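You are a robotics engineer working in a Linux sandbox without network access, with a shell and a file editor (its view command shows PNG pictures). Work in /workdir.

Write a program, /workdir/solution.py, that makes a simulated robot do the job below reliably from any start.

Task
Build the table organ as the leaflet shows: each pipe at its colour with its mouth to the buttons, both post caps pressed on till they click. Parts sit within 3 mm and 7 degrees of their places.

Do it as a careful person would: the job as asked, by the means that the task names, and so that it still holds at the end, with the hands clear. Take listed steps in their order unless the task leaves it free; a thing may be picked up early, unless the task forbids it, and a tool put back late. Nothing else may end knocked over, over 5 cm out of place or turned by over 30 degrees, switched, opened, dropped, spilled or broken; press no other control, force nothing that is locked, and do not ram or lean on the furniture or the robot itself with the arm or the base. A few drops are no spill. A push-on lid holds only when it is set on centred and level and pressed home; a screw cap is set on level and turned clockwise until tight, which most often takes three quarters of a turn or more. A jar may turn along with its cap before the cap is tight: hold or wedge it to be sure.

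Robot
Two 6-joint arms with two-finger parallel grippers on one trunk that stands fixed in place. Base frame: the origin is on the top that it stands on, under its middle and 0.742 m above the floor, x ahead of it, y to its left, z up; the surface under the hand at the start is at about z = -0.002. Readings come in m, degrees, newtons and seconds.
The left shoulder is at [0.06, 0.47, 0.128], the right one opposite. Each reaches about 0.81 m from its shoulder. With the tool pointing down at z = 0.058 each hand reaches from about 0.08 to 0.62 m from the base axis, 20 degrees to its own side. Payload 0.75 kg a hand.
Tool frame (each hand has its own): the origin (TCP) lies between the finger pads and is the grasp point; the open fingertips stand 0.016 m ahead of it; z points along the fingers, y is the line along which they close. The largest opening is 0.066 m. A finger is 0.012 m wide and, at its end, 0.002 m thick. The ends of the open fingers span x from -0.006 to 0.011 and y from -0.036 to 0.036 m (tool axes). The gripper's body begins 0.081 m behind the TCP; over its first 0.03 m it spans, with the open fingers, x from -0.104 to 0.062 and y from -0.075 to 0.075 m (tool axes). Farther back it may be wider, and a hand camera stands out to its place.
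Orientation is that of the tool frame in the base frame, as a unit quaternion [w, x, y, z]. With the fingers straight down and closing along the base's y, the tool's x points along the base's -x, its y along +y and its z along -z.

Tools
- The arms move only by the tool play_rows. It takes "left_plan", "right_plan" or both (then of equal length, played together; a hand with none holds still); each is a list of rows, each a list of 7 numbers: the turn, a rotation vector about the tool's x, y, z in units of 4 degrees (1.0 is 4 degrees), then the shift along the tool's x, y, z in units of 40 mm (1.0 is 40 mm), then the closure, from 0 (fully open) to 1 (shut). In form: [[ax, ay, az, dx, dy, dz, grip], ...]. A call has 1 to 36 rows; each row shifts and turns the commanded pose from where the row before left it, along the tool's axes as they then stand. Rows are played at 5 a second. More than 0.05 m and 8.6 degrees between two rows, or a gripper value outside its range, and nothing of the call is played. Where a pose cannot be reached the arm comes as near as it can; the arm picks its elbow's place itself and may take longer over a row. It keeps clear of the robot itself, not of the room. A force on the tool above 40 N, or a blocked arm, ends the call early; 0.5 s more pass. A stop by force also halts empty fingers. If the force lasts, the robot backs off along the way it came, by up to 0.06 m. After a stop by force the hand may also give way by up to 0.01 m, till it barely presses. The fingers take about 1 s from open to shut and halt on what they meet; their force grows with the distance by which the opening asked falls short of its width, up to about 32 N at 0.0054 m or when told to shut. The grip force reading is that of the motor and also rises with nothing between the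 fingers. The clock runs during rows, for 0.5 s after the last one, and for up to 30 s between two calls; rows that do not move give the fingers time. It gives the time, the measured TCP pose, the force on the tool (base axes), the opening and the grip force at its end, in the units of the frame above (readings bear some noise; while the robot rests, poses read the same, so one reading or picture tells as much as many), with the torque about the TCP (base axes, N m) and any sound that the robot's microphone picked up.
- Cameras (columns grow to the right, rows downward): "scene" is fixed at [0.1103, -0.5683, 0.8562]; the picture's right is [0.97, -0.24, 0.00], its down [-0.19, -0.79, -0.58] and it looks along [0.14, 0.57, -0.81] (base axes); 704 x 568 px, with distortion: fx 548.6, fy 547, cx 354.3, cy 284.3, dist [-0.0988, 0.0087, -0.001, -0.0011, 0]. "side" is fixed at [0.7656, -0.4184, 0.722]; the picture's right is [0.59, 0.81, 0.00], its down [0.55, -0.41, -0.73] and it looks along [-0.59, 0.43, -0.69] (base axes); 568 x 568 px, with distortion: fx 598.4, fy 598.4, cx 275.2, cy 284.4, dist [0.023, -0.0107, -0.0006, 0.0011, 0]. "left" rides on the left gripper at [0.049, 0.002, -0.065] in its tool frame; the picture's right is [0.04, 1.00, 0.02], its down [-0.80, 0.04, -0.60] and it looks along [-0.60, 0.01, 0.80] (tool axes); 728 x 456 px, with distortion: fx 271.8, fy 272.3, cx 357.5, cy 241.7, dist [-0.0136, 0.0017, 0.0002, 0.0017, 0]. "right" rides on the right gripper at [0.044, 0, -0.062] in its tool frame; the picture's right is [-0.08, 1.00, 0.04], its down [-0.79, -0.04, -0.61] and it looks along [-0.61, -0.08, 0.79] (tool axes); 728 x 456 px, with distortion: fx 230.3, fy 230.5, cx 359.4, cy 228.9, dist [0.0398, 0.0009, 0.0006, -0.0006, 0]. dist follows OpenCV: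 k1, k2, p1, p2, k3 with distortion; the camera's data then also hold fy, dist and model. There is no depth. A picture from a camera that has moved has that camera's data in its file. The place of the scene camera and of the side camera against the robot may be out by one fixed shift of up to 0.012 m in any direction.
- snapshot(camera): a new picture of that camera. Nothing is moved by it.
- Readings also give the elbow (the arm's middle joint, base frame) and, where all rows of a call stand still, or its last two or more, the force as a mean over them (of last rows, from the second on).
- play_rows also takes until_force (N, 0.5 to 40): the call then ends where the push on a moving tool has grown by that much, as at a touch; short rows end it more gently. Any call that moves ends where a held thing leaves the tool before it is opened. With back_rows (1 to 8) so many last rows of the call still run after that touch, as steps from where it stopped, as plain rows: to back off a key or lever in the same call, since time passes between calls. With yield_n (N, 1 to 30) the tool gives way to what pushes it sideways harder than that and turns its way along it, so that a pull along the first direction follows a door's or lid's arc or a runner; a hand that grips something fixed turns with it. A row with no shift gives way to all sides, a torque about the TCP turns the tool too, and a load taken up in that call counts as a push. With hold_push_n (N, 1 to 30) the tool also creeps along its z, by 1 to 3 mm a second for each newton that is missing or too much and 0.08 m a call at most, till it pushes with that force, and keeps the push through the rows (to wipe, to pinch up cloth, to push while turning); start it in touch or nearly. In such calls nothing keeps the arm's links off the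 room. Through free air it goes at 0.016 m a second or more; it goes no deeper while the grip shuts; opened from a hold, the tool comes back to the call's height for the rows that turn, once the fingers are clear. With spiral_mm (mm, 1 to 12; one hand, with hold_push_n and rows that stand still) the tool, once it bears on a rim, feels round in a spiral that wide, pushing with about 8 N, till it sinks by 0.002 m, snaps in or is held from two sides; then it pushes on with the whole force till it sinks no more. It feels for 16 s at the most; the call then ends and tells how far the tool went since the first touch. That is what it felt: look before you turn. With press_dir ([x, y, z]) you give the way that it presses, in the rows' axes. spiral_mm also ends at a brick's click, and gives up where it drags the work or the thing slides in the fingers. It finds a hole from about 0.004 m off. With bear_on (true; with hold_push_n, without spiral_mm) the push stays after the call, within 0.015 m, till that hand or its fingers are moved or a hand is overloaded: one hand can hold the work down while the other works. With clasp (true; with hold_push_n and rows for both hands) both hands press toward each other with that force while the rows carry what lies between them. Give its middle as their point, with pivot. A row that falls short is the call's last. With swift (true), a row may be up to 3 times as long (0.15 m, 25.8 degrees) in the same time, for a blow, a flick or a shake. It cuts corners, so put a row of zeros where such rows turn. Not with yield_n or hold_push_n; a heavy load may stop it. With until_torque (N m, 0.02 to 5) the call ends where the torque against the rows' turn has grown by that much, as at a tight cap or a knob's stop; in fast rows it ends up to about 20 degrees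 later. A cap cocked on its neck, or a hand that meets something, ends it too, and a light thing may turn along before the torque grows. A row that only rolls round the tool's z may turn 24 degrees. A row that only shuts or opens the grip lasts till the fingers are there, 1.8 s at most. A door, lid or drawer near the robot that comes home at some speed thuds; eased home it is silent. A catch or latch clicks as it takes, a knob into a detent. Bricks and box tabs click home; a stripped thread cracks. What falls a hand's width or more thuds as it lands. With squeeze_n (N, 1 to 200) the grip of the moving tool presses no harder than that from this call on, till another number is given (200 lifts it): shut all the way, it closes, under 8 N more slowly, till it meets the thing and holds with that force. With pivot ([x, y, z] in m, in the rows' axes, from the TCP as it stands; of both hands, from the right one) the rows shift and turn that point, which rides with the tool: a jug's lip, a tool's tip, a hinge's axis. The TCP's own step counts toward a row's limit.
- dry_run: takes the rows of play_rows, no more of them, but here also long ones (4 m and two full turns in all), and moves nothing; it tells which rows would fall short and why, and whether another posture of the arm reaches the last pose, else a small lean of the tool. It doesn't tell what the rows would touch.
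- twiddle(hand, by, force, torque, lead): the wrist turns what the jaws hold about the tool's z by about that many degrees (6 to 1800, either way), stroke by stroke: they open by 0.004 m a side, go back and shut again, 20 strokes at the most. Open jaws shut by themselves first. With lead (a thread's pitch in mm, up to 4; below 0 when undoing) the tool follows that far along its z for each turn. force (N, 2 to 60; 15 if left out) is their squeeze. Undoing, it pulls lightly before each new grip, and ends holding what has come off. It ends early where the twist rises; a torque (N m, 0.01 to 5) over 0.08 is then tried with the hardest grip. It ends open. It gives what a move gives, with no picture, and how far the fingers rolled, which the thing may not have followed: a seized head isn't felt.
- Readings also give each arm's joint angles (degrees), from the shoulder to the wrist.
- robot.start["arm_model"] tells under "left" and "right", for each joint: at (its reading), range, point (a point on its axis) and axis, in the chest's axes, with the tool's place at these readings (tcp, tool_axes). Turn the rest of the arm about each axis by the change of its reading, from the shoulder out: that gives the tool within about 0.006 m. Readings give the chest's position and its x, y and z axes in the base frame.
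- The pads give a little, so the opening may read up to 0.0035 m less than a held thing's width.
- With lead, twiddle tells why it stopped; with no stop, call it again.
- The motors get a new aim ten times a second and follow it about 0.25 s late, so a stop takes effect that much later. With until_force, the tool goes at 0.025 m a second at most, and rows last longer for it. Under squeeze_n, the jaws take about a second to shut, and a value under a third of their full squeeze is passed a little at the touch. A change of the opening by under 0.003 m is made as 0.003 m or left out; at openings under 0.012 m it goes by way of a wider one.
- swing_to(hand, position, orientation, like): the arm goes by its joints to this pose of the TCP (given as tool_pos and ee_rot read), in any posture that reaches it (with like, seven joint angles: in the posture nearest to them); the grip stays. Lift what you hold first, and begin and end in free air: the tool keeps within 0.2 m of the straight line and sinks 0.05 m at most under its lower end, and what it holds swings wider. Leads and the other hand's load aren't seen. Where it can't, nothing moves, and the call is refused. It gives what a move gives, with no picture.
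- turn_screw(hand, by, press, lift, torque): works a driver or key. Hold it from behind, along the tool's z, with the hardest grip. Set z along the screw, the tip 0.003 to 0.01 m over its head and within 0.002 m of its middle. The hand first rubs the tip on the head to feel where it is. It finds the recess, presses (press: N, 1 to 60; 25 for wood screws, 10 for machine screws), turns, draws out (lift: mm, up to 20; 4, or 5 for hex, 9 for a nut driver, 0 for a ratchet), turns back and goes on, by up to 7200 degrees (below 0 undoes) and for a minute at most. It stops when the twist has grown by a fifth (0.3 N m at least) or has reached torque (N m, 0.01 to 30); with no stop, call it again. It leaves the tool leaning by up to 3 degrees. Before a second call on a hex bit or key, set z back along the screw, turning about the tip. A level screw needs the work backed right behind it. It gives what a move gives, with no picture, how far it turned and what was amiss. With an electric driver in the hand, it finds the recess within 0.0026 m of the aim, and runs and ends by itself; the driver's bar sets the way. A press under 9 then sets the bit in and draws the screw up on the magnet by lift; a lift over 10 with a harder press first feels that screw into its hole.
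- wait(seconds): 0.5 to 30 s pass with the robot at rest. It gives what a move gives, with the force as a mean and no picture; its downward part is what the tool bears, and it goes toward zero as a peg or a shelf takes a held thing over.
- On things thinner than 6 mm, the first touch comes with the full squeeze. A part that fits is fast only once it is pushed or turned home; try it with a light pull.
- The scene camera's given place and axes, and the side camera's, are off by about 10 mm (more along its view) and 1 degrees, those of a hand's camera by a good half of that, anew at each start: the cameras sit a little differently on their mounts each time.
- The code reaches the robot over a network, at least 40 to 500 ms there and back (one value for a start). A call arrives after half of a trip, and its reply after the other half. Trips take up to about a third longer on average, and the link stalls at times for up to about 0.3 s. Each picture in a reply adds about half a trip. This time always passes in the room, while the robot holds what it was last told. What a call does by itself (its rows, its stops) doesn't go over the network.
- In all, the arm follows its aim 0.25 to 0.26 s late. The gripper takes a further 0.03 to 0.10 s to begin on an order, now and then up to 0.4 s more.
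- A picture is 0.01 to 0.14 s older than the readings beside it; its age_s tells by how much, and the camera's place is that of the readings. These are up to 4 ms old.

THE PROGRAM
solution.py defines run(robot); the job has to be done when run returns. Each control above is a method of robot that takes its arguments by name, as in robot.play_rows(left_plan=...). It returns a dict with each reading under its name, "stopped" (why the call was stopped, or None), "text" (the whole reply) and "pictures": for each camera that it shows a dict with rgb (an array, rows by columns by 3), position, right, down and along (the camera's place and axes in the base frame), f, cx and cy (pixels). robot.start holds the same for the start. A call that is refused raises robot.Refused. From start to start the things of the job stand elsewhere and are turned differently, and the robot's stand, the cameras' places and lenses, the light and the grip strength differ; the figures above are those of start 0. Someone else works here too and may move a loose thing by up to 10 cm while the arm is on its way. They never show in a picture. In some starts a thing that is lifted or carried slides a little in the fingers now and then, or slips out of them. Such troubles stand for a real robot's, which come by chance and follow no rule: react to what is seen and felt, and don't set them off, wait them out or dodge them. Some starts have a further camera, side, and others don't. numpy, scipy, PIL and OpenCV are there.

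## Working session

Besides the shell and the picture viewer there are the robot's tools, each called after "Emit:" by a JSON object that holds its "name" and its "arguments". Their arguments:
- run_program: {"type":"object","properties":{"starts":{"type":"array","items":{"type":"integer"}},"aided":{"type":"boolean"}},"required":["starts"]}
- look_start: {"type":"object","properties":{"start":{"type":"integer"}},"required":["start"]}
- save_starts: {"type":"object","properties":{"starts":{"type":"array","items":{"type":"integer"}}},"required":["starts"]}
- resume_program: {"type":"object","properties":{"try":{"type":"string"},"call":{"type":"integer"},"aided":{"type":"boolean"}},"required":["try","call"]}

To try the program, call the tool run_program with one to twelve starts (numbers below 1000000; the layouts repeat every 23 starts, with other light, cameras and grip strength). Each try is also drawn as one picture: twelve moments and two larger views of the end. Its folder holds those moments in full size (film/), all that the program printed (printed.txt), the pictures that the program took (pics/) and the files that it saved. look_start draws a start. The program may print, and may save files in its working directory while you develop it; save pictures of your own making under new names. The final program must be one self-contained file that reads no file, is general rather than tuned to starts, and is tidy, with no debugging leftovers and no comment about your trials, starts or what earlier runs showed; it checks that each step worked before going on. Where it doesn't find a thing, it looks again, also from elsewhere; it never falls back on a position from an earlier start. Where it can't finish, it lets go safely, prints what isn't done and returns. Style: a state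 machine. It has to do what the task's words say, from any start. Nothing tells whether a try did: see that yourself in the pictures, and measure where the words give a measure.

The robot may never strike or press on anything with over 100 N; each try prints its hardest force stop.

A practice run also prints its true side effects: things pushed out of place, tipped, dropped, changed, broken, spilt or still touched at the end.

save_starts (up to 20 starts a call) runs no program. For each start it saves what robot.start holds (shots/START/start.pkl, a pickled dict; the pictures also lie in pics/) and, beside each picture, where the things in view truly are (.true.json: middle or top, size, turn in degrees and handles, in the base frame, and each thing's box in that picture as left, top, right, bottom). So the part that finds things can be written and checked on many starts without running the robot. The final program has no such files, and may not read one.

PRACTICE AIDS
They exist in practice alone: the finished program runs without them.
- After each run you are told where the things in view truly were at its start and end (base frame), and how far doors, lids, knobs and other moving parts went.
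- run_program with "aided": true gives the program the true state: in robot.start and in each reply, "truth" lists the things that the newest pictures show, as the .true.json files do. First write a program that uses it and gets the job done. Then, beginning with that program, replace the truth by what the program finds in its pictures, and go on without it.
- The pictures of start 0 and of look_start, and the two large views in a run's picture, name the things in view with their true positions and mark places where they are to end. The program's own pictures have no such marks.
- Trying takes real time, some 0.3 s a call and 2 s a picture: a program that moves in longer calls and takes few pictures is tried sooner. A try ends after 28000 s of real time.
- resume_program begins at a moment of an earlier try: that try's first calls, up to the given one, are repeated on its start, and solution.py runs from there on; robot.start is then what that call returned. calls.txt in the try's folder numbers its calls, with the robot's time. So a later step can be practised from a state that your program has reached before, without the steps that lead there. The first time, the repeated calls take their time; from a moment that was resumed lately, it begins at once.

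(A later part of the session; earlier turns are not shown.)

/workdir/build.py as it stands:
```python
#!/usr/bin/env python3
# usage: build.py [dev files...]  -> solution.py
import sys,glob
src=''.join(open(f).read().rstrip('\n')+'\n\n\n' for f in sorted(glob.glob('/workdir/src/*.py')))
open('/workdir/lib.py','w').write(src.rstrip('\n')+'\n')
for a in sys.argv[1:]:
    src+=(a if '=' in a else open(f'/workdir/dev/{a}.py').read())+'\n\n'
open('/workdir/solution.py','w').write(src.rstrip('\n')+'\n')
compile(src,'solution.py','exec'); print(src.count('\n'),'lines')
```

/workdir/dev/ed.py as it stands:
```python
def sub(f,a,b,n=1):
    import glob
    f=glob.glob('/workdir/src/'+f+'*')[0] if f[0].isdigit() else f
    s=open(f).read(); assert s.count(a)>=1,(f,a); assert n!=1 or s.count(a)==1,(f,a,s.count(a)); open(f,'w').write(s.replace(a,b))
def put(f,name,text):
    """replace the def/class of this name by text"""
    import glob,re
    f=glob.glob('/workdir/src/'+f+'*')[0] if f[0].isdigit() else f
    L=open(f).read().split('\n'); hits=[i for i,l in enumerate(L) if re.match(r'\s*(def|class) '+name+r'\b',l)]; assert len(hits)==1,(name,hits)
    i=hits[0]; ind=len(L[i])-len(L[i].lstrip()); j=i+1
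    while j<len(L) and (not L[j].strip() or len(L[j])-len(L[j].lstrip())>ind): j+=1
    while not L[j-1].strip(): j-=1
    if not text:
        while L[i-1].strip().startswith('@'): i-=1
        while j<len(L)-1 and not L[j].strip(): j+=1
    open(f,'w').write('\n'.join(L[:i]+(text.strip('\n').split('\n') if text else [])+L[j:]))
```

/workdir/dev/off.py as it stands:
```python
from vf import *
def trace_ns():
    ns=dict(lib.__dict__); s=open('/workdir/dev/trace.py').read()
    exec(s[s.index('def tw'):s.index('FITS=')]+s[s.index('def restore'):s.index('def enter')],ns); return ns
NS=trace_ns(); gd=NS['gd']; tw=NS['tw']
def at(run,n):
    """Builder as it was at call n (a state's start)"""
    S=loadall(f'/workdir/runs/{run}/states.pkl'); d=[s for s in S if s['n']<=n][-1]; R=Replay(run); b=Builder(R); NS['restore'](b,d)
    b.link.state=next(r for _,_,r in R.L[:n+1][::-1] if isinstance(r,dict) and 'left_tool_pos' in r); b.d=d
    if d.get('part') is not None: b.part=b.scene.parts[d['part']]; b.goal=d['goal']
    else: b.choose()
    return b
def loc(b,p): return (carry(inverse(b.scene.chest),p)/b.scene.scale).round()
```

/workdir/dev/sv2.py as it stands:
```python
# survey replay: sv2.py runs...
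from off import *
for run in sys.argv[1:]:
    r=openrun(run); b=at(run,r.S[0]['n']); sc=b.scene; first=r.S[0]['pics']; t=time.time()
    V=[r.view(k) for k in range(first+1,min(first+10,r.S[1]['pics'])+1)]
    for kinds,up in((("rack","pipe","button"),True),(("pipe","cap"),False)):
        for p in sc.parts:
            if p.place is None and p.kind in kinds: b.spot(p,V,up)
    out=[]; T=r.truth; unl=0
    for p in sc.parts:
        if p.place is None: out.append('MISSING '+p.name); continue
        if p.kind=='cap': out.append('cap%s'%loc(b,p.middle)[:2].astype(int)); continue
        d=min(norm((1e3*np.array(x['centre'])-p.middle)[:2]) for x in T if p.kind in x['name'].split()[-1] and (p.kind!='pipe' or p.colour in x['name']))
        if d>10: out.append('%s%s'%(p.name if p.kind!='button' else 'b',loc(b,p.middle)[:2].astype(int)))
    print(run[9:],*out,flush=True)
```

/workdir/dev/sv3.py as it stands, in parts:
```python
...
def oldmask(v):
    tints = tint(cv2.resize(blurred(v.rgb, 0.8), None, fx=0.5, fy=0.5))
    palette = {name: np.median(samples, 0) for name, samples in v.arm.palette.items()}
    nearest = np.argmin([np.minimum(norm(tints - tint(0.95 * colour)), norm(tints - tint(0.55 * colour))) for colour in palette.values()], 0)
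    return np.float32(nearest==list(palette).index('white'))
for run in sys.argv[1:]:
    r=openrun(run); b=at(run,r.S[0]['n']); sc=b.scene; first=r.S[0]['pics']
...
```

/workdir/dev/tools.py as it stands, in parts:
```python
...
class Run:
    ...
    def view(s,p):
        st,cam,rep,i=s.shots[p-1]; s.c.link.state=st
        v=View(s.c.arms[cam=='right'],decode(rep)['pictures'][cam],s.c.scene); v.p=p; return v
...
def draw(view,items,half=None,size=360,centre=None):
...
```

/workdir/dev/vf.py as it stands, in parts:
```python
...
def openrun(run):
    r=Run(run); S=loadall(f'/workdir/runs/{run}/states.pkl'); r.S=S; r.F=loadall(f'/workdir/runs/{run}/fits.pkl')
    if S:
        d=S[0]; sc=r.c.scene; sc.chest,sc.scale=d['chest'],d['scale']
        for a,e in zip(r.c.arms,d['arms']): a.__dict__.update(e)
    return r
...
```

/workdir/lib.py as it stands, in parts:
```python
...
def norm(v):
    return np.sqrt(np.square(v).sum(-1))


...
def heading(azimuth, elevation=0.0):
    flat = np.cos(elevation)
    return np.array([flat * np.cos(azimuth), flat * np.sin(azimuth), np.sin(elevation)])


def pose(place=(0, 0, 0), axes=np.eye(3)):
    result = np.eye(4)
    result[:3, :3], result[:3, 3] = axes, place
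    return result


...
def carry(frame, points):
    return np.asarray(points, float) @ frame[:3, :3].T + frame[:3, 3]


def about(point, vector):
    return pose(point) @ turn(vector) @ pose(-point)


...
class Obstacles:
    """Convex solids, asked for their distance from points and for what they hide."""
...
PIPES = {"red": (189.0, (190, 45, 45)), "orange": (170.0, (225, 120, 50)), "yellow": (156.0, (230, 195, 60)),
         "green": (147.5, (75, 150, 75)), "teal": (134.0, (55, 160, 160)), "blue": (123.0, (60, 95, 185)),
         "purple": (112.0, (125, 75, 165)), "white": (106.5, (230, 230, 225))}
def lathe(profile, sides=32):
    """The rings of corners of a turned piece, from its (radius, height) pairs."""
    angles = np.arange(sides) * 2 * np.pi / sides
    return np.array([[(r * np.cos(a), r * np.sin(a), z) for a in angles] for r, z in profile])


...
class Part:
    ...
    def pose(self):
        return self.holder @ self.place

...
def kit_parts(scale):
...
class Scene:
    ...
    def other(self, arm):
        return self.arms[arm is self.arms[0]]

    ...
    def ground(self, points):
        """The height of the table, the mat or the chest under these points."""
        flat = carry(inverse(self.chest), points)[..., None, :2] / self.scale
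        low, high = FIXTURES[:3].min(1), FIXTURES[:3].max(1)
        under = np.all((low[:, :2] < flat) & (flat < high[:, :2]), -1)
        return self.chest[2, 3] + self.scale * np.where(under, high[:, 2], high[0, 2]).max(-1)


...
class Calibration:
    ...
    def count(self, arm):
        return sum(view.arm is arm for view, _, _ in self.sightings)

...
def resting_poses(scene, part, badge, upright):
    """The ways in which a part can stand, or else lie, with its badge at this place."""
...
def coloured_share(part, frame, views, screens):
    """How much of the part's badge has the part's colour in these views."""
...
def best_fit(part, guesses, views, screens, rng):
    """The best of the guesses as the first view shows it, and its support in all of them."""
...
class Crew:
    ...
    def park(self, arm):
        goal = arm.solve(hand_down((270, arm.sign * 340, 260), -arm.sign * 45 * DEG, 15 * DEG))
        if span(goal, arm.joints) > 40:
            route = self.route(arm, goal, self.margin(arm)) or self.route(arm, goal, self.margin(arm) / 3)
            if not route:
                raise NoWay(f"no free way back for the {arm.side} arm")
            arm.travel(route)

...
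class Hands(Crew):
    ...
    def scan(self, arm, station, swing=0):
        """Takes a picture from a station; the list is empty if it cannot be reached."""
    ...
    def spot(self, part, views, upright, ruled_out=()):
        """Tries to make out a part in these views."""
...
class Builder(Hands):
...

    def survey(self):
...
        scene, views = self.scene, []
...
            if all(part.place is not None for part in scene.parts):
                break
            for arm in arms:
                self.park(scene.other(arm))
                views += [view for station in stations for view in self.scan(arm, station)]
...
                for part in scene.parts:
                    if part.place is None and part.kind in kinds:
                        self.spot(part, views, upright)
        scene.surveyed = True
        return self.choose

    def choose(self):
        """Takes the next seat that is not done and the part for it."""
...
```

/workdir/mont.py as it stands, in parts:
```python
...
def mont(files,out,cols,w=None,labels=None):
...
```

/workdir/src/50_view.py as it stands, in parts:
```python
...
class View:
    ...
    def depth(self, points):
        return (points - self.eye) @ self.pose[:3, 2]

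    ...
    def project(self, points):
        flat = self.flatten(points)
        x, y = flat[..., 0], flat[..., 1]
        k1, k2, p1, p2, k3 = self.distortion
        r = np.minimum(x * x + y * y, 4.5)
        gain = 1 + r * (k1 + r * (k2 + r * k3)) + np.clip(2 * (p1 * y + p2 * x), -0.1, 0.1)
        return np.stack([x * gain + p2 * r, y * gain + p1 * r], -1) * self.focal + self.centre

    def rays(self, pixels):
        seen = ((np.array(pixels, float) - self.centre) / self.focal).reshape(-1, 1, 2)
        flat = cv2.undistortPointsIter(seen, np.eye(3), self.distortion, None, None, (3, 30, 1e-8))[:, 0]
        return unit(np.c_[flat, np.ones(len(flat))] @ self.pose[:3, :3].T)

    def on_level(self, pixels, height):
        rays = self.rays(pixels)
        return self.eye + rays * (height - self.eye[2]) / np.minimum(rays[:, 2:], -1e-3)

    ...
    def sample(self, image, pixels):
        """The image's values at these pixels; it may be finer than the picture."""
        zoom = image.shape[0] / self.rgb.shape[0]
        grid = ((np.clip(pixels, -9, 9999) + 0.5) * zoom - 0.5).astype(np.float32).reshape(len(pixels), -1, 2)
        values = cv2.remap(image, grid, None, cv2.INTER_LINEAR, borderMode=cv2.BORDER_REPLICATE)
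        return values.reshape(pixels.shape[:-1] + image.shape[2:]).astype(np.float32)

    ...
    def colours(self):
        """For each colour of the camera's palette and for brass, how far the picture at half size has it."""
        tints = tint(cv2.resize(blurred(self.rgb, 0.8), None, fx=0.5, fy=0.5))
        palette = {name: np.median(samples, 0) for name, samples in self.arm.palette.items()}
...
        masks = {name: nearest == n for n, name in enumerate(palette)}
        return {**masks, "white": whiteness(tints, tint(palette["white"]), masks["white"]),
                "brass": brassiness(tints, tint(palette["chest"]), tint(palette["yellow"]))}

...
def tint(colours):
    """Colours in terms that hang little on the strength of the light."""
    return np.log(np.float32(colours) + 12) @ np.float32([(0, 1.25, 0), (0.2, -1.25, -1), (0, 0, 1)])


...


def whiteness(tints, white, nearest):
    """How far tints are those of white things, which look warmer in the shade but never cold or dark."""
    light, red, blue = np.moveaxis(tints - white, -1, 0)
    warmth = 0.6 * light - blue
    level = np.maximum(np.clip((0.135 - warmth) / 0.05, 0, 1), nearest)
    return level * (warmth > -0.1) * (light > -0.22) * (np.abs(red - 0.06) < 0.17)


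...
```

```bash
cd /workdir && cat > tmp/e.py <<'E'
from ed import *
sub('50','''        nearest = np.argmin([np.minimum(norm(tints - tint(0.95 * colour)), norm(tints - tint(0.55 * colour)))
                             for colour in palette.values()], 0)
''','''        nearest = np.argmin([np.min([norm(tints - tint(shade)) for shade in shades_of(colour, name in PIPES)], 0)
                             for name, colour in palette.items()], 0)
''')
sub('50','''def whiteness(''','''def shades_of(colour, painted):
    """A colour in light and shade; paint may also be paler than its sample on the strip."""
    return [light * (colour + paler * (colour.mean() - colour))
            for light in (0.95, 0.55) for paler in (0, 0.14)[:1 + painted]]


def whiteness(''')
put('90','survey','''
    def survey(self):
        """Looks over the work place for all the parts, from more stations if some are missing."""
        scene, views = self.scene, []
        for stations, arms, lying in ((self.STATIONS[:5], self.arms[::-1], ["cap"]),
                                      (self.STATIONS[5:], self.arms, ["pipe", "cap"])):
            if all(part.place is not None for part in scene.parts):
                break
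            for arm in arms:
                self.park(scene.other(arm))
                views += [view for station in stations for view in self.scan(arm, station)]
            for kinds, upright in ((["rack", "pipe", "button"], True), (lying, False)):
                for part in scene.parts:
                    if part.place is None and part.kind in kinds:
                        self.spot(part, views, upright)
        scene.surveyed = True
        return self.choose
''')
E
./py tmp/e.py && python3 build.py rec trace "TMAX=3600" && (./py dev/sv2.py 018_start{1,3,5,10,15,19} 019_start{0,11,2,4,6,7,8,9} 020_start12 > tmp/a.txt 2>&1 &  ./py dev/sv2.py 020_start{13,14,16,17,18} 022_start{24,26,28,33,35,37,38,40,41,42} > tmp/b.txt 2>&1; wait); cat tmp/a.txt tmp/b.txt
```

```text
2479 lines
1 cap[-192  340] cap[-225 -308] b[ -88 -400]
3 cap[-159  326] cap[-166 -332] b[ -44 -453] MISSING white button
5 cap[-215  233] cap[-200 -315] b[ -63 -441] MISSING white button
10 cap[-154 -351] cap[-137  323] b[ -89 -402]
15 cap[-174  350] cap[-109 -340] b[ -17 -389]
19 red pipe[  37 -211] orange pipe[  35 -318] cap[-239  295] cap[-210 -286] b[-107 -451]
0 cap[-154 -312] cap[-199  324] b[ -76 -415]
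11 orange pipe[  36 -379] blue pipe[ 33 320] cap[-247 -339] cap[-195  351] MISSING white button
2 red pipe[  37 -268] blue pipe[  32 -375] purple pipe[  34 -319] cap[-231  227] cap[-191 -336] b[ -15 -298] b[   1 -196] b[ -29 -239] b[ -96 -392]
4 cap[-234 -330] cap[-238  326] MISSING white button
6 cap[-258 -275] cap[-200  252] b[ -77 -376] MISSING white button
7 cap[-210 -258] cap[-123  280] b[ -26 -347]
8 teal pipe[  26 -378] cap[-203  263] cap[-149 -322] b[ -15 -332]
9 cap[-168  323] cap[-187 -314] b[  -5 -419] b[ 83 451]
12 cap[-254  303] cap[-250 -324] b[ -72 -409]
13 cap[-210  244] cap[-134 -334] b[   7 -448]
14 cap[-203 -295] cap[-134  264] b[ -68 -449]
16 blue pipe[ 32 377] cap[-244 -311] cap[-131  251] b[ -22 -382]
17 cap[-204 -265] cap[-156  231] b[ -42 -407]
18 cap[-127 -333] MISSING brass cap b[ -32 -325]
24 cap[-226 -307] cap[-194  340] b[ -87 -399] MISSING white button
26 green pipe[  36 -319] cap[-161  325] cap[-164 -333] b[ -44 -452]
28 cap[-215  233] cap[-199 -313] b[ -62 -441]
33 cap[-154 -351] cap[-134  331] b[ -89 -402]
35 cap[-253  305] cap[-250 -325] b[ -72 -408]
37 cap[-135  267] cap[-203 -296] b[ -68 -451]
38 cap[-177  353] cap[-107 -341] b[ -16 -390]
40 cap[-205 -266] cap[-157  235] b[ -41 -407]
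41 cap[-130 -334] cap[-229  281] b[ -35 -328]
42 red pipe[  38 -211] cap[-240  294] cap[-209 -283] MISSING white button
```

```bash
cd /workdir && ./sb 022_start{24,28,37,42,40,33,38,35} | cut -c1-150 | head -50; cat lg
```

```text
== 022_start24 1094 2523.7 cpu 193.37 The organ is built.
203   SETBACK pick the brass cap was not seen in its place
215   SETBACK chain no way was found to bring the brass cap to its seat
215   SETBACK chain no way was found to bring the brass cap to its seat
219   SETBACK pick the brass cap was not seen in its place
227   SETBACK chain no way was found to bring the brass cap to its seat
227   SETBACK chain no way was found to bring the brass cap to its seat
611   SETBACK lower the purple pipe could not be made out at its seat
626   SETBACK lower the purple pipe could not be made out at its seat
641   SETBACK lower the purple pipe could not be made out at its seat
657   SETBACK pick the purple pipe was not seen in its place
959   SETBACK pick the white button was not seen in its place
== 022_start28 866 1788.3 cpu 157.04 The organ is built.
197   SETBACK pick the fingers missed the brass cap
217   SETBACK line the right arm did not follow
239   SETBACK line the right arm did not follow
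== 022_start37 1026 2122.8 cpu 162.07 The organ is built.
202   SETBACK pick the brass cap was not seen in its place
481   SETBACK pick the teal pipe was not seen in its place
495   SETBACK pick the teal pipe was not seen in its place
688   SETBACK play the right arm was stopped: stopped in row 7 (right hand): the held thing left the tool; the commanded
688   STOPPED play_rows stopped in row 7 (right hand): the held thing left the tool; the commanded pose is now the measured one
== 022_start42 926 1849.5 cpu 141.00 The organ is built.
844   SETBACK pick the white button was not seen in its place
856   SETBACK chain no way was found to bring the white button to its seat
856   SETBACK chain no way was found to bring the white button to its seat
856   SETBACK chain no way was found to bring the white button to its seat
856   SETBACK pick the white button cannot be taken where it is
== 022_start40 866 2121.2 cpu 127.43 The organ is built.
== 022_start33 855 1827.2 cpu 149.26 The organ is built.
== 022_start38 940 1878.3 cpu 138.69 The organ is built.
232   SETBACK chain no way was found to bring the brass cap to its seat
== 022_start35 888 1805.6 cpu 132.14 The organ is built.
#!/bin/bash
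# lg run from to [pattern to drop]
awk -v a=${2:-0} -v b=${3:-99999} '$1>=a && $1<=b' runs/$1/log.txt | grep -Ev "${4:-travel|  sight}" | sed -E 's/^ *([0-9]+) +[0-9.]+ /\1 /; s/  +/ /g; s/\[ /[/g; s/ \]/]/g; s/([0-9]\.[0-9])[0-9]([] ])/\1\2/g' | cut -c1-170
```

```bash
cd /workdir && ./lg 022_start24 578 662 "TEXT|travel|  line" | head -90
```

```text
581 p164 STATE pick purple pipe cpu 98
581 p164 mouth False [0.6 0. -0.8 -0.2] [0.6 0. -0.8 -0.2]
581 p164 chain r(h94 p65 a90)
588 p165 confirm True [-1.8 0.4 6.2] [-0.6 -0.2 -4.0] [-123.1 -41.8 -19.0]
591 p165 grip r 18.70
592 p165 STATE plan purple pipe cpu 99
593 p166 sight purple pipe r 166 0.4 36 [2.5 -1.0 2.5 0.1 3.8 -0.3]
593 p166 sight purple pipe r 166 0.5 37 [-4.2 0.9 9.0 0.6 -8.2 -0.3]
593 p166 chain r(h97 p68 a90)
593 p166 STATE present purple pipe cpu 99
596 p167 sight dark rack r 167 0.0 4 [0. 0. 0. 0. 0. 0.]
596 p167 measure right FAILED
601 p168 sight purple pipe l 168 0.3 115 [0.0 -6.8 1.3 -1.9 -0.8 0.5]
605 p169 sight purple pipe l 169 0.7 146 [-1.1 12.9 4.0 4.9 1.1 0.3]
605 p169 mouth False [0.6 0. -0.8 -0.2] [2.1 0. -0.8 -3.5]
608 p170 sight dark rack l 170 0.8 217 [-0.2 -0.7 0.4 -0. 0. 0.0]
608 p170 sight purple pipe l 170 0.8 162 [-9.0 0.2 8.2 -0.7 -5.3 0.7]
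608 p170 measure l [4.0 19.6 70.5 0.2 -7.5 -0.5] d [-0.0 0.0 -0.0] doubt 0.92
608 p170 STATE lower purple pipe cpu 100
610 p171 sight dark rack r 171 0.7 43 [0.2 -0.0 0.1 -0.0 -0.0 -0.0]
610 p171 sight purple pipe r 171 0.3 39 [4.8 3.2 2.5 -0.6 0.9 0.9]
610 p171 sight purple pipe r 171 0.3 47 [-8.8 -0.3 -1.9 0.5 -16.9 -1.0]
610 p171 measure right FAILED
611 p172 sight dark rack l 172 0.8 191 [-0.6 0.2 0.5 -0.0 -0.0 0.0]
611 p172 sight purple pipe l 172 0.3 165 [-1.9 2.3 4.1 0.1 0.0 -1.2]
611 p172 measure left FAILED
611 p172 SETBACK lower the purple pipe could not be made out at its seat
611 p172 STATE recover purple pipe cpu 101
616 p173 sight brown chest l 173 0.7 342 [0.1 0.4 0.1 -0.0 0.1 0.0]
616 p173 sight brown chest l 173 0.7 372 [0.3 0.3 0.2 -0.0 -0.3 0.0]
616 p173 sight brown chest l 173 0.7 373 [0.3 0.3 0.2 0. -0.3 0.0]
616 p173 board [0.2 0.2 0. 0. 0. 0.0]
616 p173 STATE plan purple pipe cpu 102
617 p174 sight purple pipe r 174 0.3 35 [5.1 0.7 1.2 -0.0 2. 0.2]
617 p174 sight purple pipe r 174 0.3 37 [-3.9 0.3 -3.3 -0.1 0.5 0.8]
617 p174 measure right FAILED
617 p174 chain r(h92 p63 a90)
617 p174 STATE present purple pipe cpu 102
620 p175 sight dark rack r 175 0.6 21 [-0.0 0.1 -0.0 -0.0 -0.0 -0.0]
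620 p175 sight purple pipe r 175 0.2 41 [4.1 -0.9 2.3 0.4 0.0 -0.6]
620 p175 sight purple pipe r 175 0.3 43 [-17.7 2.6 -4.9 -0.1 2.7 0.8]
620 p175 measure right FAILED
620 p175 mouth False [5.0 0. -0.8 -3.5] [5.0 0. -0.8 -3.5]
623 p176 sight dark rack l 176 0.8 202 [-0.0 0.6 0.1 0.1 -0. 0.1]
623 p176 sight purple pipe l 176 0.4 68 [-1.8 0.3 2.3 0.1 -7.6 0.4]
623 p176 measure left FAILED
623 p176 STATE lower purple pipe cpu 102
625 p177 sight dark rack r 177 0.7 32 [-0.0 -0.0 -0.0 -0.0 -0.0 -0.0]
625 p177 sight purple pipe r 177 0.3 36 [4.7 0.8 2.9 -0.1 -0.5 0.0]
625 p177 sight purple pipe r 177 0.3 57 [-21.0 1.4 -8.6 -1.4 -27.9 1.5]
625 p177 measure right FAILED
626 p178 sight dark rack l 178 0.8 195 [-0.1 0.6 0.1 0.1 0.0 0.0]
626 p178 sight purple pipe l 178 0.3 81 [4.5 1.0 -5. 0.2 2.9 0.6]
626 p178 measure left FAILED
626 p178 SETBACK lower the purple pipe could not be made out at its seat
626 p178 STATE recover purple pipe cpu 103
631 p179 sight brown chest l 179 0.7 398 [-0.2 -0.1 0.0 -0.0 -0.3 -0.0]
631 p179 sight brown chest l 179 0.7 398 [-0.2 -0.1 0.0 -0.0 -0.3 -0.0]
631 p179 sight brown chest l 179 0.7 398 [-0.2 -0.1 0.0 -0.0 -0.3 -0.0]
631 p179 board [-0.1 -0.0 0. 0. 0. -0.0]
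631 p179 STATE plan purple pipe cpu 104
632 p180 sight purple pipe r 180 0.2 40 [3.7 -1.2 2.7 -0.2 -2.2 0.4]
632 p180 sight purple pipe r 180 0.3 39 [-6.8 -1.2 -17.8 1.0 5.2 -2.8]
632 p180 measure right FAILED
632 p180 chain r(h92 p63 a90)
632 p180 STATE present purple pipe cpu 104
635 p181 sight dark rack r 181 0.6 21 [-0.0 0.1 -0.0 0.0 0.0 0.0]
635 p181 sight purple pipe r 181 0.2 39 [4.1 -2.2 3.4 -0.1 -0.5 0.3]
635 p181 sight purple pipe r 181 0.2 37 [-5.1 -1.7 -1.3 -1.1 4.6 -0.7]
635 p181 measure right FAILED
635 p181 mouth False [5.0 0. -0.8 -3.5] [5.0 0. -0.8 -3.5]
638 p182 sight dark rack l 182 0.8 205 [-0.1 0.2 0.4 0.0 -0.0 0.0]
638 p182 sight purple pipe l 182 0.4 67 [-2.8 0.4 1.8 -0.1 -7.7 0.3]
638 p182 measure left FAILED
638 p182 STATE lower purple pipe cpu 105
640 p183 sight dark rack r 183 0.6 31 [0.2 -0.0 0.1 -0.0 -0. -0.0]
640 p183 sight purple pipe r 183 0.3 38 [4.5 -0.9 -0.1 0.1 2.6 -0.0]
640 p183 sight purple pipe r 183 0.2 39 [-1.2 0.0 -0.0 0.1 -6.7 -0.3]
640 p183 measure right FAILED
641 p184 sight dark rack l 184 0.8 197 [-0.3 0.4 0.4 0.1 0.0 0.1]
641 p184 sight purple pipe l 184 0.3 81 [2.3 0.5 5.3 0.6 -6.8 -0.1]
641 p184 measure left FAILED
641 p184 SETBACK lower the purple pipe could not be made out at its seat
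641 p184 STATE recover purple pipe cpu 105
646 p185 sight brown chest l 185 0.7 380 [0.2 0.0 0.2 -0.0 -0.3 0.0]
646 p185 sight brown chest l 185 0.7 380 [0.2 0.0 0.2 -0.0 -0.3 0.0]
646 p185 sight brown chest l 185 0.7 380 [0.2 0.0 0.2 -0.0 -0.3 0.0]
646 p185 board [0.2 0.0 0. 0. 0. 0.0]
646 p185 STATE put_aside purple pipe cpu 106
646 p185 STATE lay_down purple pipe cpu 106
```

```bash
cd /workdir && ./py dev/vf.py 022_start24 4 330 165 166:f 170:150 171:f 172:150 174:f 176:150 178:150
```

```text
(no output)
```

View /workdir/tmp/m.png

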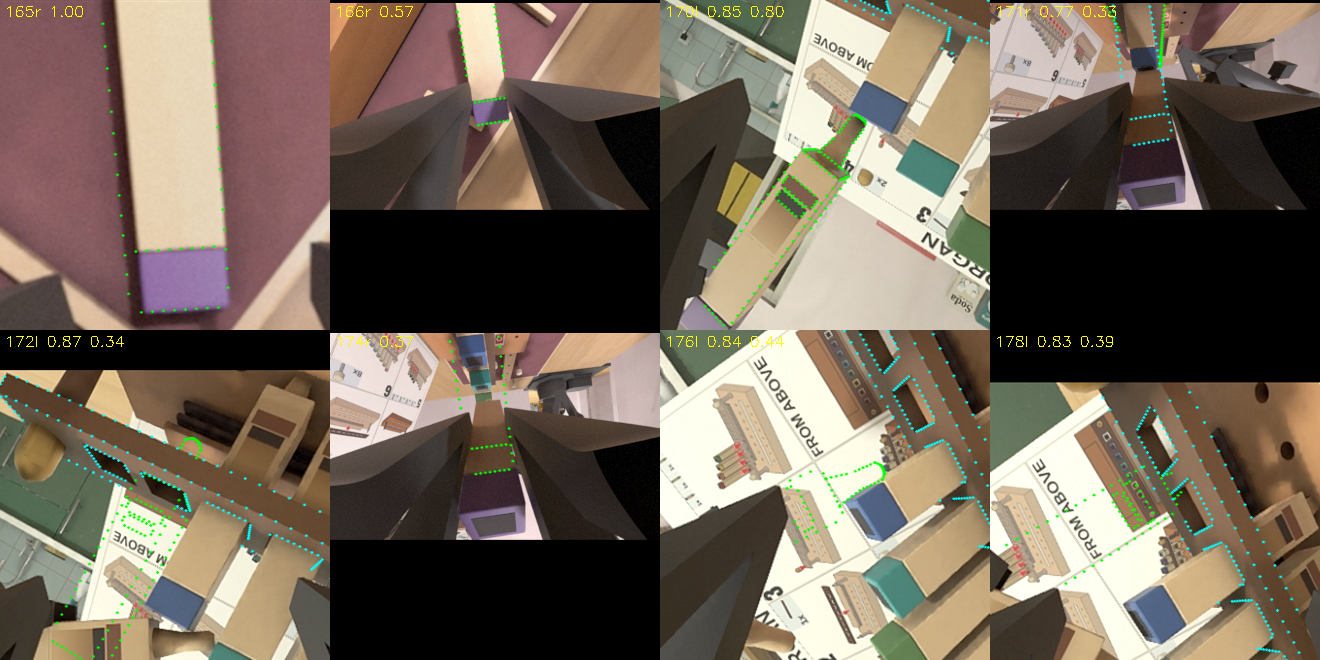

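```bash
cd /workdir && ./lg 022_start28 186 262 "travel|  sight" | cut -c1-200 | head -70; sed -n 150,336p src/20_arm.py
```

```text
188 p57 TEXT play_rows heard: snap
189 p57 press True 5 [1.6, -0.4, 23.9] moved [-0.5 0.6 -1.2]
190 p57 line l 27 err(tool) [0.1 0.2 1.1 0.1 0.0 -0.5]
190 p57 STATE pick right cap cpu 45
190 p57 chain r(h10 p75 a-0)
194 p58 confirm True [-2.5 5.7 -0.4] [0.9 -7.4 -1.0] [-211.9 -306.3 -32.7]
195 p58 line r 20 err(tool) [0.4 -0.3 0.0 0.1 0.0 -0.5]
196 p58 line r 11 err(tool) [-0.5 0.4 -0.6 0.1 0.1 0.0]
197 p58 grip r 21.80
197 p58 SETBACK pick the fingers missed the brass cap
197 p58 STATE recover right cap cpu 47
200 p58 line l 25 err(tool) [0.2 -0.2 -0.7 0.0 -0.0 0.0]
202 p58 line r 25 err(tool) [0.7 0.2 1.3 0.1 -0.0 -0.0]
206 p59 board [-0.5 0.9 0. 0. 0. 0.3]
209 p60 confirm True [-3.8 3.1 -0.2] [22.9 -172.9 3.6] [-193.1 -302.8 -33.3]
209 p60 STATE pick right cap cpu 48
209 p60 chain r(h10 p75 a-0)
213 p61 confirm True [3.4 -2.7 -1.5] [6.4 -3.5 88.6] [-200.8 -294.8 -33.6]
213 p61 STATE pick right cap cpu 49
213 p61 chain r(h10 p-45 a180)
215 p61 REFUSED swing_to it found no way there; nothing moved
216 p62 confirm True [-0.5 1.8 -3.0] [0.8 0.0 1.8] [-201.4 -292.9 -36.6]
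217 p62 SETBACK line the right arm did not follow
217 p62 STATE recover right cap cpu 50
220 p62 line r 25 err(tool) [0.3 -0.0 0.0 0.0 -0.0 -0.0]
224 p63 board [-0.0 0.2 0. 0. 0. 0.0]
227 p64 confirm True [-0.3 -1.9 -2.0] [-2.6 -0.3 -0.7] [-202.0 -294.8 -39.2]
227 p64 STATE pick right cap cpu 52
227 p64 chain r(h10 p75 a-0)
231 p65 confirm True [0.2 -1.8 2.5] [-86.6 -11.2 -1.8] [-201.9 -307.2 -47.9]
231 p65 STATE pick right cap cpu 53
231 p65 chain r(h10 p15 a-90)
234 p66 confirm True [-0.1 2.5 1.0] [87.4 10.0 1.8] [-201.6 -294.1 -35.4]
234 p66 STATE pick right cap cpu 54
234 p66 chain r(h10 p60 a-0)
237 p67 confirm True [-0.2 -0.0 -2.3] [1.0 0.1 0.0] [-201.9 -294.2 -37.6]
238 p67 line r 18 err(tool) [0.8 0.5 -11.6 -0.1 -0.6 0.0]
239 p67 SETBACK line the right arm did not follow
239 p67 STATE recover right cap cpu 55
242 p67 line r 25 err(tool) [0.0 -0.4 0.2 0.1 -0.1 -0.1]
246 p68 board [-0.1 -0.0 0. 0. 0. 0.0]
249 p69 confirm True [0.0 -0.5 -1.1] [-2.4 -0.3 0.6] [-202.0 -294.8 -39.3]
249 p69 STATE pick right cap cpu 56
249 p69 chain r(h10 p-75 a180)
253 p70 confirm True [-0.0 -2.8 6.3] [-7.0 -0.8 -1.0] [-202.3 -297.7 -34.2]
254 p70 line r 11 err(tool) [0.5 0.7 0.4 0.1 -0.3 -0.1]
255 p70 line r 11 err(tool) [-0.6 0.1 -0.2 0. -0.1 0.3]
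256 p70 grip r 16.30
257 p70 line r 35 err(tool) [0.7 0.5 -0.4 -0.2 0.4 0.0]
257 p70 STATE plan right cap cpu 58
258 p71 chain r(h10 p-74 a180)
258 p71 STATE present right cap cpu 58
261 p72 measure own [-0.5 1.4 24.6 0.5 -0.9 -0.0] d [-0.0 0.0 0.1] doubt 0.69
        return [*carry(tool, self.hand_solids(opening or self.opening)),
                carry(fore, FOREARM_SOLID), carry(upper, UPPER_ARM_SOLID)]

    def hand_gap(self, tool, opening, obstacles):
        """The room around the hand; its body is to keep farther off than its fingertips."""
        points = np.vstack([finger_skin(round(opening)), HAND_SKIN, self.camera_skin])
        return (obstacles.gaps(carry(tool, points)) - np.clip(-0.13 * points[:, 2], 0, 10)).min()

    def gap(self, q, opening, obstacles, cargo=None):
        """The room around hand, forearm and cargo."""
        _, fore, tool = self.frames(q)
        room = min(self.hand_gap(tool, opening, obstacles), obstacles.gaps(carry(fore, FOREARM_SKIN)).min() - 10)
        if q[4] > 85 * DEG:
            front = HAND_SKIN[HAND_SKIN[:, 2] > -140]
            if norm(carry(inverse(fore) @ tool, front)[:, :2]).min() < 25:
                return -5.0
        return room if cargo is None else min(room, obstacles.gaps(carry(tool, cargo)).min())

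    def share_seen(self, q, points, obstacles):
        """The share of these points that the hand's camera would see in a posture."""
        tool = self.forward(q)
        camera = tool @ self.mount @ self.mount_fix
        local = carry(inverse(camera), points)
        flat = local[:, :2] / np.maximum(local[:, 2:], 1)
        fingers = Obstacles(carry(tool, finger_solids(WIDEST)))
        hidden = obstacles.hide(camera[:3, 3], points, -0.5) | fingers.hide(camera[:3, 3], points, 2)
        return np.mean(np.all((flat > self.field[0]) & (flat < self.field[1]), 1) & ~hidden)

    def weight_torques(self, q, push=0.0):
        """The joints' torques from the arm's weight and from a downward force at the fingertips."""
        upper, fore, tool = self.frames(q)
        elbow, wrist = fore[:3, 3], tool[:3, 3] - HAND * tool[:3, 2]
        places = np.array([self.shoulder + 0.68 * (elbow - self.shoulder), (elbow + wrist) / 2,
                           carry(tool, (-9, 0, -110)), carry(tool, PAD)])
        weights = np.array([7.8, 10.9, 10.9, push])
        pitch_axis = fore[:3, 1]
        joints = ((self.shoulder, Z, 0), (self.shoulder, upper[:3, 1], 0), (elbow, upper[:3, 1], 1),
                  (wrist, fore[:3, 2], 2), (wrist, pitch_axis, 2), (wrist, tool[:3, 2], 2))
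        levers = [(weights[n:] @ (places[n:] - point), axis) for point, axis, n in joints]
        return np.array([lever[0] * axis[1] - lever[1] * axis[0] for lever, axis in levers]) / 1000

    def lag(self, torques):
        """How far the joints rest from their command under these torques, dragged as they are."""
        return self.sag * torques - (self.friction + LOAD_FRICTION * np.abs(torques)) * self.drag

    def aim(self, q, push=0.0):
        """The command under which the joints rest at q and bear down as if with a further weight."""
        return self.forward(q - self.offsets - self.lag(self.weight_torques(q, -push)) - self.residual)

    def learn(self, fresh):
        """Takes the present lag behind the command into the model of sag and friction."""
        q, asked = self.joints, self.solve(self.command)
        if asked is None or np.abs(q - self.offsets - asked).max() > 5 * DEG:
            self.lose_step()
            raise Setback(f"the {self.side} arm did not follow")
        lag, torques = q - self.offsets - asked, self.weight_torques(q)
        if fresh:
            self.lags.append((torques, -self.drag, lag + LOAD_FRICTION * np.abs(torques) * self.drag))
            for n, (loads, drags, lags) in enumerate(np.array(self.lags).T):
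                terms = np.vstack([np.c_[loads, drags], np.diag([2.0, 1.5])])
                sums = np.r_[lags, 2.0 * USUAL_SAG[n], 1.5 * USUAL_FRICTION[n]]
                self.sag[n], self.friction[n] = np.linalg.lstsq(terms, sums, rcond=None)[0]
        self.residual = np.clip(lag - self.lag(torques), -DEG, DEG)

    def anchor(self):
        """Gives the command outright, since rows only add to a command that is not told back."""
        command = self.command if self.in_step else self.aim(self.joints)
        vector = turn_of(command)
        half = norm(vector) / 2
        self.link.call("swing_to", hand=self.side, position=(command[:3, 3] / 1000).tolist(),
                       orientation=np.r_[np.cos(half), np.sin(half) * unit(vector)].tolist(),
                       like=list(self.link.state[self.side + "_joint angles"]))
        self.command, self.in_step = command, True

    def lose_step(self):
        self.in_step, self.drag, self.residual = False, np.zeros(6), np.zeros(6)

    def play(self, commands):
        if not self.in_step:
            self.anchor()
        rows = []
        for command in commands:
            first, whole = self.command, inverse(self.command) @ command
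            count = int(max(norm(whole[:3, 3]) / 49, norm(turn_of(whole)) / (8.5 * DEG))) + 1
            for n in range(count):
                following = between(first, command, (n + 1) / count)
                step, self.command = inverse(self.command) @ following, following
                rows.append(np.r_[turn_of(step) / (4 * DEG), step[:3, 3] / 40, self.grip].round(6).tolist())
            self.command = command
        for n in range(0, len(rows), 36):
            stopped = self.link.call("play_rows", **{self.side + "_plan": rows[n:n + 36]})
            if stopped:
                self.lose_step()
                raise Setback(f"the {self.side} arm was stopped: {stopped}")

    def follow(self, path):
        """Plays a path of joint angles, a row each, with sag and friction made up for."""
        if not self.in_step:
            self.anchor()
        commands = []
        for before, q in zip(path, path[1:]):
            self.drag = np.clip(self.drag + (q - before) / (0.05 * DEG), -1, 1)
            commands.append(self.aim(q))
        self.play(commands)

    def travel(self, corners):
        """Goes through free air along straight lines in joint space."""
        path = np.vstack([np.linspace(a, b, int(np.abs(b - a).max() / (3 * DEG)) + 2)
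                          for a, b in zip(corners, corners[1:])])
        tools = [self.forward(q) for q in path]
        steps = [inverse(a) @ b for a, b in zip(tools, tools[1:])]
        efforts = [max(norm(step[:3, 3]) / 42, norm(turn_of(step)) / (7.8 * DEG), np.abs(change).max() / (10 * DEG))
                   for step, change in zip(steps, np.diff(path, axis=0))]
        clock = np.r_[0, np.cumsum(efforts)]
        times = clock[-1] * eased(clock[-1])
        self.residual = np.zeros(6)
        self.follow(np.array([np.interp(times, clock, joint) for joint in path.T]).T)
        self.anchor()
        self.learn(fresh=True)

    def line(self, goal, pace=10.0, free=True):
        """Goes straight to a tool pose at a pace in mm a row; free tells that it ends out of touch."""
        start = self.tool
        step = inverse(start) @ goal
        rows = max(norm(step[:3, 3]) / pace, norm(turn_of(step)) / (4 * DEG))
        path = [self.solve(between(start, goal, share)) for share in eased(rows)]
        if any(q is None for q in path) or np.abs(np.diff(path, axis=0)).max() > 40 * DEG:
            raise NoWay(f"the {self.side} arm cannot go straight there")
        self.follow(path)
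        if free:
            self.learn(fresh=norm(step[:3, 3]) > 15)

    def feel(self):
        """Lets the held part sink, feeling round for the way in where it bears on a rim; tells whether it clicked."""
        clicks = self.link.clicks
        self.link.call("play_rows", **{self.side + "_plan": [[0] * 6 + [self.grip]] * 3},
                       hold_push_n=2, spiral_mm=4, press_dir=(-self.tool[2, :3]).tolist())
        self.lose_step()
        self.anchor()
        return self.link.clicks > clicks

    def press(self, most):
        """Presses straight down, ever harder up to a force, till a click is heard; tells whether it was."""
        q, clicks, push = self.joints, self.link.clicks, 15.0
        while self.link.clicks == clicks and self.link.state[self.side + "_force"][2] < most and push < 4 * most:
            push += 7
            self.play([self.aim(q, push - short) for short in (4, 0, 0)])
        self.play([self.aim(q, push * share) for share in (0.8, 0.6, 0.4, 0.2, 0.05, 0.05)])
        return self.link.clicks > clicks

    def set_fingers(self, opening):
        grip = float(np.clip(1 - opening / WIDEST, 0, 1))
        if grip != self.grip:
            if not self.in_step:
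                self.anchor()
            self.grip = grip
            self.play([self.command] * 2)


def eased(rows):
    """Shares of a way, one for each row, that takes so many rows at full pace and ends gently."""
    paces = [0.7, 0.3] if rows < 0.7 else [0.5] + [1.0] * int(rows - 0.35) + [0.55, 0.22, 0.08]
    return np.r_[0, np.cumsum(paces)] / np.sum(paces)


def camera_pose(picture):
    u, _, v = np.linalg.svd(np.array([picture["right"], picture["down"], picture["along"]], float).T)
    return pose(1000 * np.array(picture["position"]), u @ v)


class Link:
    """The connection to the robot; it keeps the newest readings."""

    def __init__(self, robot):
        self.robot, self.state, self.clicks = robot, robot.start, 0

    def call(self, control, **arguments):
        """Runs a control and returns why it was stopped or refused, else None."""
        try:
            self.state = getattr(self.robot, control)(**arguments)
        except self.robot.Refused as refusal:
            return str(refusal)
        self.clicks += any(sound in str(self.state.get("heard")) for sound in ("click", "snap"))
        return self.state["stopped"]

    def picture(self, camera):
        return self.robot.snapshot(camera=camera)["pictures"][camera]
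```

```bash
cd /workdir && ./py dev/vf.py 022_start28 5 260 58 60 61 62 64 65 66 67 69 70; ./lg 022_start28 213 218 "xxxx" | cut -c1-200;  sed -n '215,218p;237,240p' runs/022_start28/calls.txt | cut -c1-300
```

```text
213 p61 confirm True [3.4 -2.7 -1.5] [6.4 -3.5 88.6] [-200.8 -294.8 -33.6]
213 p61 STATE pick right cap cpu 49
213 p61 chain r(h10 p-45 a180)
215 p61 REFUSED swing_to it found no way there; nothing moved
215 p61 travel r 4 [-14. -4. 154. 52. 63. -148.] err [6.5 -0.8 6.6]
216 p62 confirm True [-0.5 1.8 -3.0] [0.8 0.0 1.8] [-201.4 -292.9 -36.6]
217 p62 SETBACK line the right arm did not follow
217 p62 STATE recover right cap cpu 50
215 458.5 s snapshot
216 460.2 s play_rows
217 462.0 s wait
218 462.9 s swing_to
237 505.2 s play_rows
238 506.3 s play_rows
239 508.0 s wait
240 509.0 s swing_to
```

View /workdir/tmp/m.png

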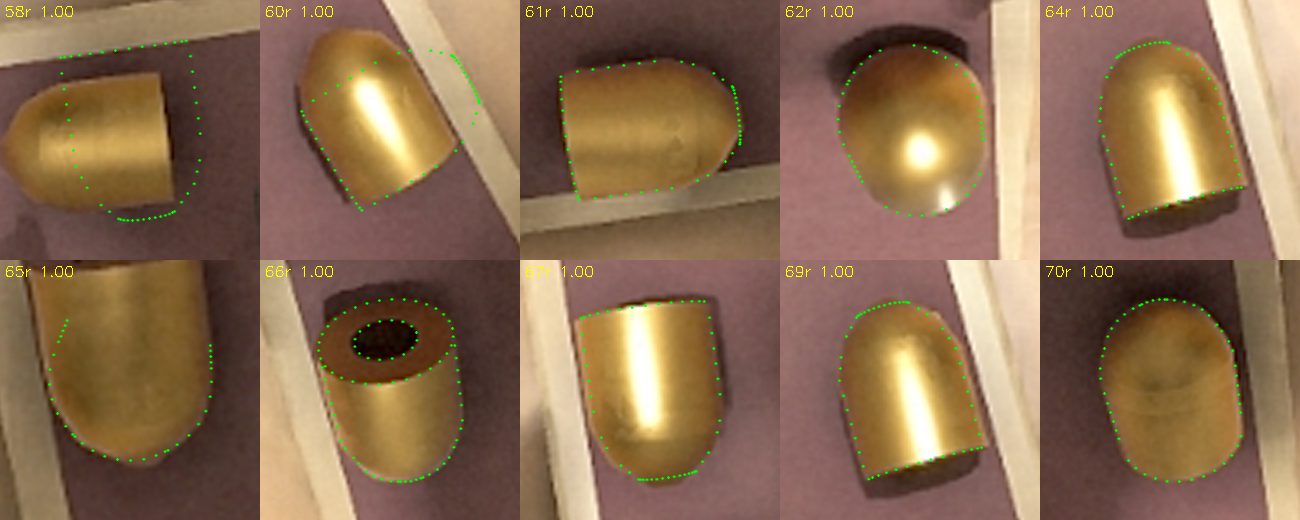

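```bash
cd /workdir && cat tmp/t31.py && grep -n "confirm" -A12 dev/trace.py | head -40
```

```text
from vf import *
kind=sys.argv[1]
for run in sys.argv[2:]:
    r=openrun(run); sc=r.c.scene; parts={p.name:p for p in kit_parts(sc.scale)}; out=[]
    for f in r.F:
        if f[0]=='confirm' and kind in f[1] and f[4]:
            out.append('%d:%.2f'%(f[2],coloured_share(parts[f[1]],f[3],[r.view(f[2])],Obstacles(f[5]))))
    print(run,*out)
47:def _conf(r,b,s,p,v): keep('confirm',p,v,p.pose,r,s.scene); log('confirm',r,p.middle-b[0],turn_of(p.pose@inverse(b[1]))/DEG,loc(s,p.pose))
48:wrap(Hands,'confirm',_conf,lambda s,p,v:(p.middle,p.pose))
49-def rel(seat,f):
50-    e=inverse(seat.frame)@f; return np.r_[carry(e,seat.lead)-seat.lead-seat.entry*Z,e[:2,2]/DEG,(np.arctan2(e[1,0]-e[0,1],e[0,0]+e[1,1])/DEG+90)%180-90]
51-def _meas(r,b,s,p,v,lm=None):
52-    seat=p.seat or s.seat
53-    if lm and r: log('measure','own' if v.arm is p.carrier else v.arm.side[0],rel(seat,p.pose),'d',(rel(seat,p.holder@p.clues[v.arm][0])-rel(seat,p.pose))[:3],'doubt',norm(p.doubt(seat.lead)))
54-    elif not r: log('measure',v.arm.side,'FAILED')
55-wrap(Hands,'measure',_meas)
56-wrap(Arm,'line',lambda r,b,s,goal,*a,**k:log('  line',s.side[0],'%.0f'%norm((goal-b)[:3,3]),'err(tool)',tw(inverse(goal)@s.tool)),lambda s,*a,**k:s.tool)
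57-wrap(Hands,'seek_mouth',lambda r,b,s,p,e:p.kind=='pipe' and log('mouth',r,b,p.votes),lambda s,p,e:p.votes.copy())
58-wrap(Scene,'shift',lambda r,b,s,m:log('board',tw(inverse(b)@s.chest)),lambda s,m:s.chest)
59-wrap(Arm,'feel',lambda r,b,s:log('feel moved',(s.tool-b)[:3,3],r),lambda s:s.tool)
60-FORCES=[]
```

```bash
cd /workdir && cat > tmp/t47.py <<'E'
from vf import *
def patch_middle(part, view):
    badge = carry(part.pose, part.badge)
    disc = np.vstack(lathe([(r, 0) for r in 13*np.sqrt(np.linspace(0.03, 1, 12))], 24))[:, :2] * view.focal[0] / max(view.depth(badge), 30)
    pixel, mask = view.project(badge), view.mask(part.colour)
    for _ in range(8):
        pixel = pixel + np.average(disc, 0, view.sample(mask, pixel + disc) + 0.02)
    return pixel
def tumbled2(scene, part, view):
    badge, pixel = carry(part.pose, part.badge), patch_middle(part, view)
    badge = view.eye + view.rays(pixel)[0] * norm(badge - view.eye)
    levels = scene.ground(badge) + np.array([part.shape.width / 2, part.badge[2]])[:1 if part.kind == "cap" else 2]
    badges = [badge] + [view.on_level(pixel, level)[0] for level in levels if abs(level - badge[2]) > 4]
    return [frame for badge in badges for frame in resting_poses(scene, part, badge, False)]
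def conf(sc,part,view,screens,rng,var):
    frame, support = best_fit(part, [part.pose] * 4, [view], screens, rng)
    if part.kind == "cap" or part.round and support < 0.7:
        frame, support = best_fit(part, [frame, *(tumbled2 if var else tumbled_poses)(sc, part, view)], [view], screens, rng)
    share = coloured_share(part, frame, [view], screens)
    return frame,(support + 0.05 * share) * (share > 0.18)
kind=sys.argv[1]; rng=np.random.default_rng(1); R={0:[],1:[]}
for run in sys.argv[2:]:
    r=openrun(run); sc=r.c.scene; parts={p.name:p for p in kit_parts(sc.scale)}
    for f in [f for f in r.F if f[0]=='confirm' and kind in f[1] and f[4]][:3]:
        p=parts[f[1]]; v=r.view(f[2]); scr=Obstacles(f[5])
        for t in range(2):
            bd=carry(f[3],p.badge); p.place=pose(9*heading(rng.uniform(0,7))+rng.normal()*3*Z)@about(bd,rng.normal()*.5*Z)@f[3]
            for var in(0,1):
                fr,s=conf(sc,p,v,scr,rng,var); ok=norm(carry(fr,p.badge)-bd)<5 and fr[:3,2]@f[3][:3,2]>.94
                R[var].append('ok' if ok and s>p.sure else 'wrong' if s>p.sure else 'none')
                if var and R[var][-1]!='ok': print(run,f[2],R[var][-1],round(s,2))
for var in R: print(var,{k:R[var].count(k) for k in('ok','wrong','none')})
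E
python3 build.py rec trace "TMAX=3600" >/dev/null; (./py tmp/t47.py cap 020_start{12,13,14,16,17,18} 022_start{24,28,33,35,37,38,40,41,42} > tmp/a.txt 2>&1 &  ./py tmp/t47.py button 020_start{12,13,14,16,17,18} 022_start{24,28,33,35,37,38,40,41,42} > tmp/b.txt 2>&1; wait); cat tmp/a.txt tmp/b.txt
```

```text
020_start14 71 wrong 0.77
020_start16 47 wrong 0.71
020_start17 48 wrong 0.62
020_start17 58 wrong 0.77
020_start17 58 wrong 0.8
020_start18 58 wrong 0.85
020_start18 58 wrong 0.85
022_start24 59 wrong 0.57
022_start28 58 wrong 0.72
022_start28 58 wrong 0.73
022_start28 60 wrong 0.7
022_start28 60 wrong 0.66
022_start35 47 wrong 0.7
022_start38 70 wrong 0.71
022_start40 48 wrong 0.62
0 {'ok': 65, 'wrong': 20, 'none': 1}
1 {'ok': 71, 'wrong': 15, 'none': 0}
020_start12 243 none 0.55
020_start12 243 none 0.55
022_start24 226 none 0.0
022_start24 226 none 0.0
0 {'ok': 80, 'wrong': 0, 'none': 4}
1 {'ok': 80, 'wrong': 0, 'none': 4}
```

```bash
cd /workdir && sed -n '1,/^kind=/p' tmp/t47.py | head -n -1 > tmp/t48.py && cat >> tmp/t48.py <<'E'
rng=np.random.default_rng(1); ims=[];lab=[]
for run,k in (('020_start14',71),('020_start16',47),('020_start17',48),('020_start17',58),('020_start18',58),('022_start24',59),('022_start28',58),('022_start28',60),('022_start35',47),('022_start38',70),('022_start40',48),('022_start24',226)):
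    r=openrun(run); sc=r.c.scene; parts={p.name:p for p in kit_parts(sc.scale)}
    f=[f for f in r.F if f[0]=='confirm' and f[2]==k][0]; p=parts[f[1]]; v=r.view(k); scr=Obstacles(f[5]); p.place=f[3]
    fr,s=conf(sc,p,v,scr,rng,1); bd=carry(f[3],p.badge)
    for g,l in((f[3],'rec'),(fr,'%.2f'%s)):
        ims.append(draw(v,[(p.shape,g,scr)],22*v.focal[0]/v.depth(bd),200,v.project(bd))); lab.append('%s %d %s'%(run[9:],k,l))
mont(ims,'/workdir/tmp/m.png',6,None,lab)
E
./py tmp/t48.py
```

```text
(no output)
```

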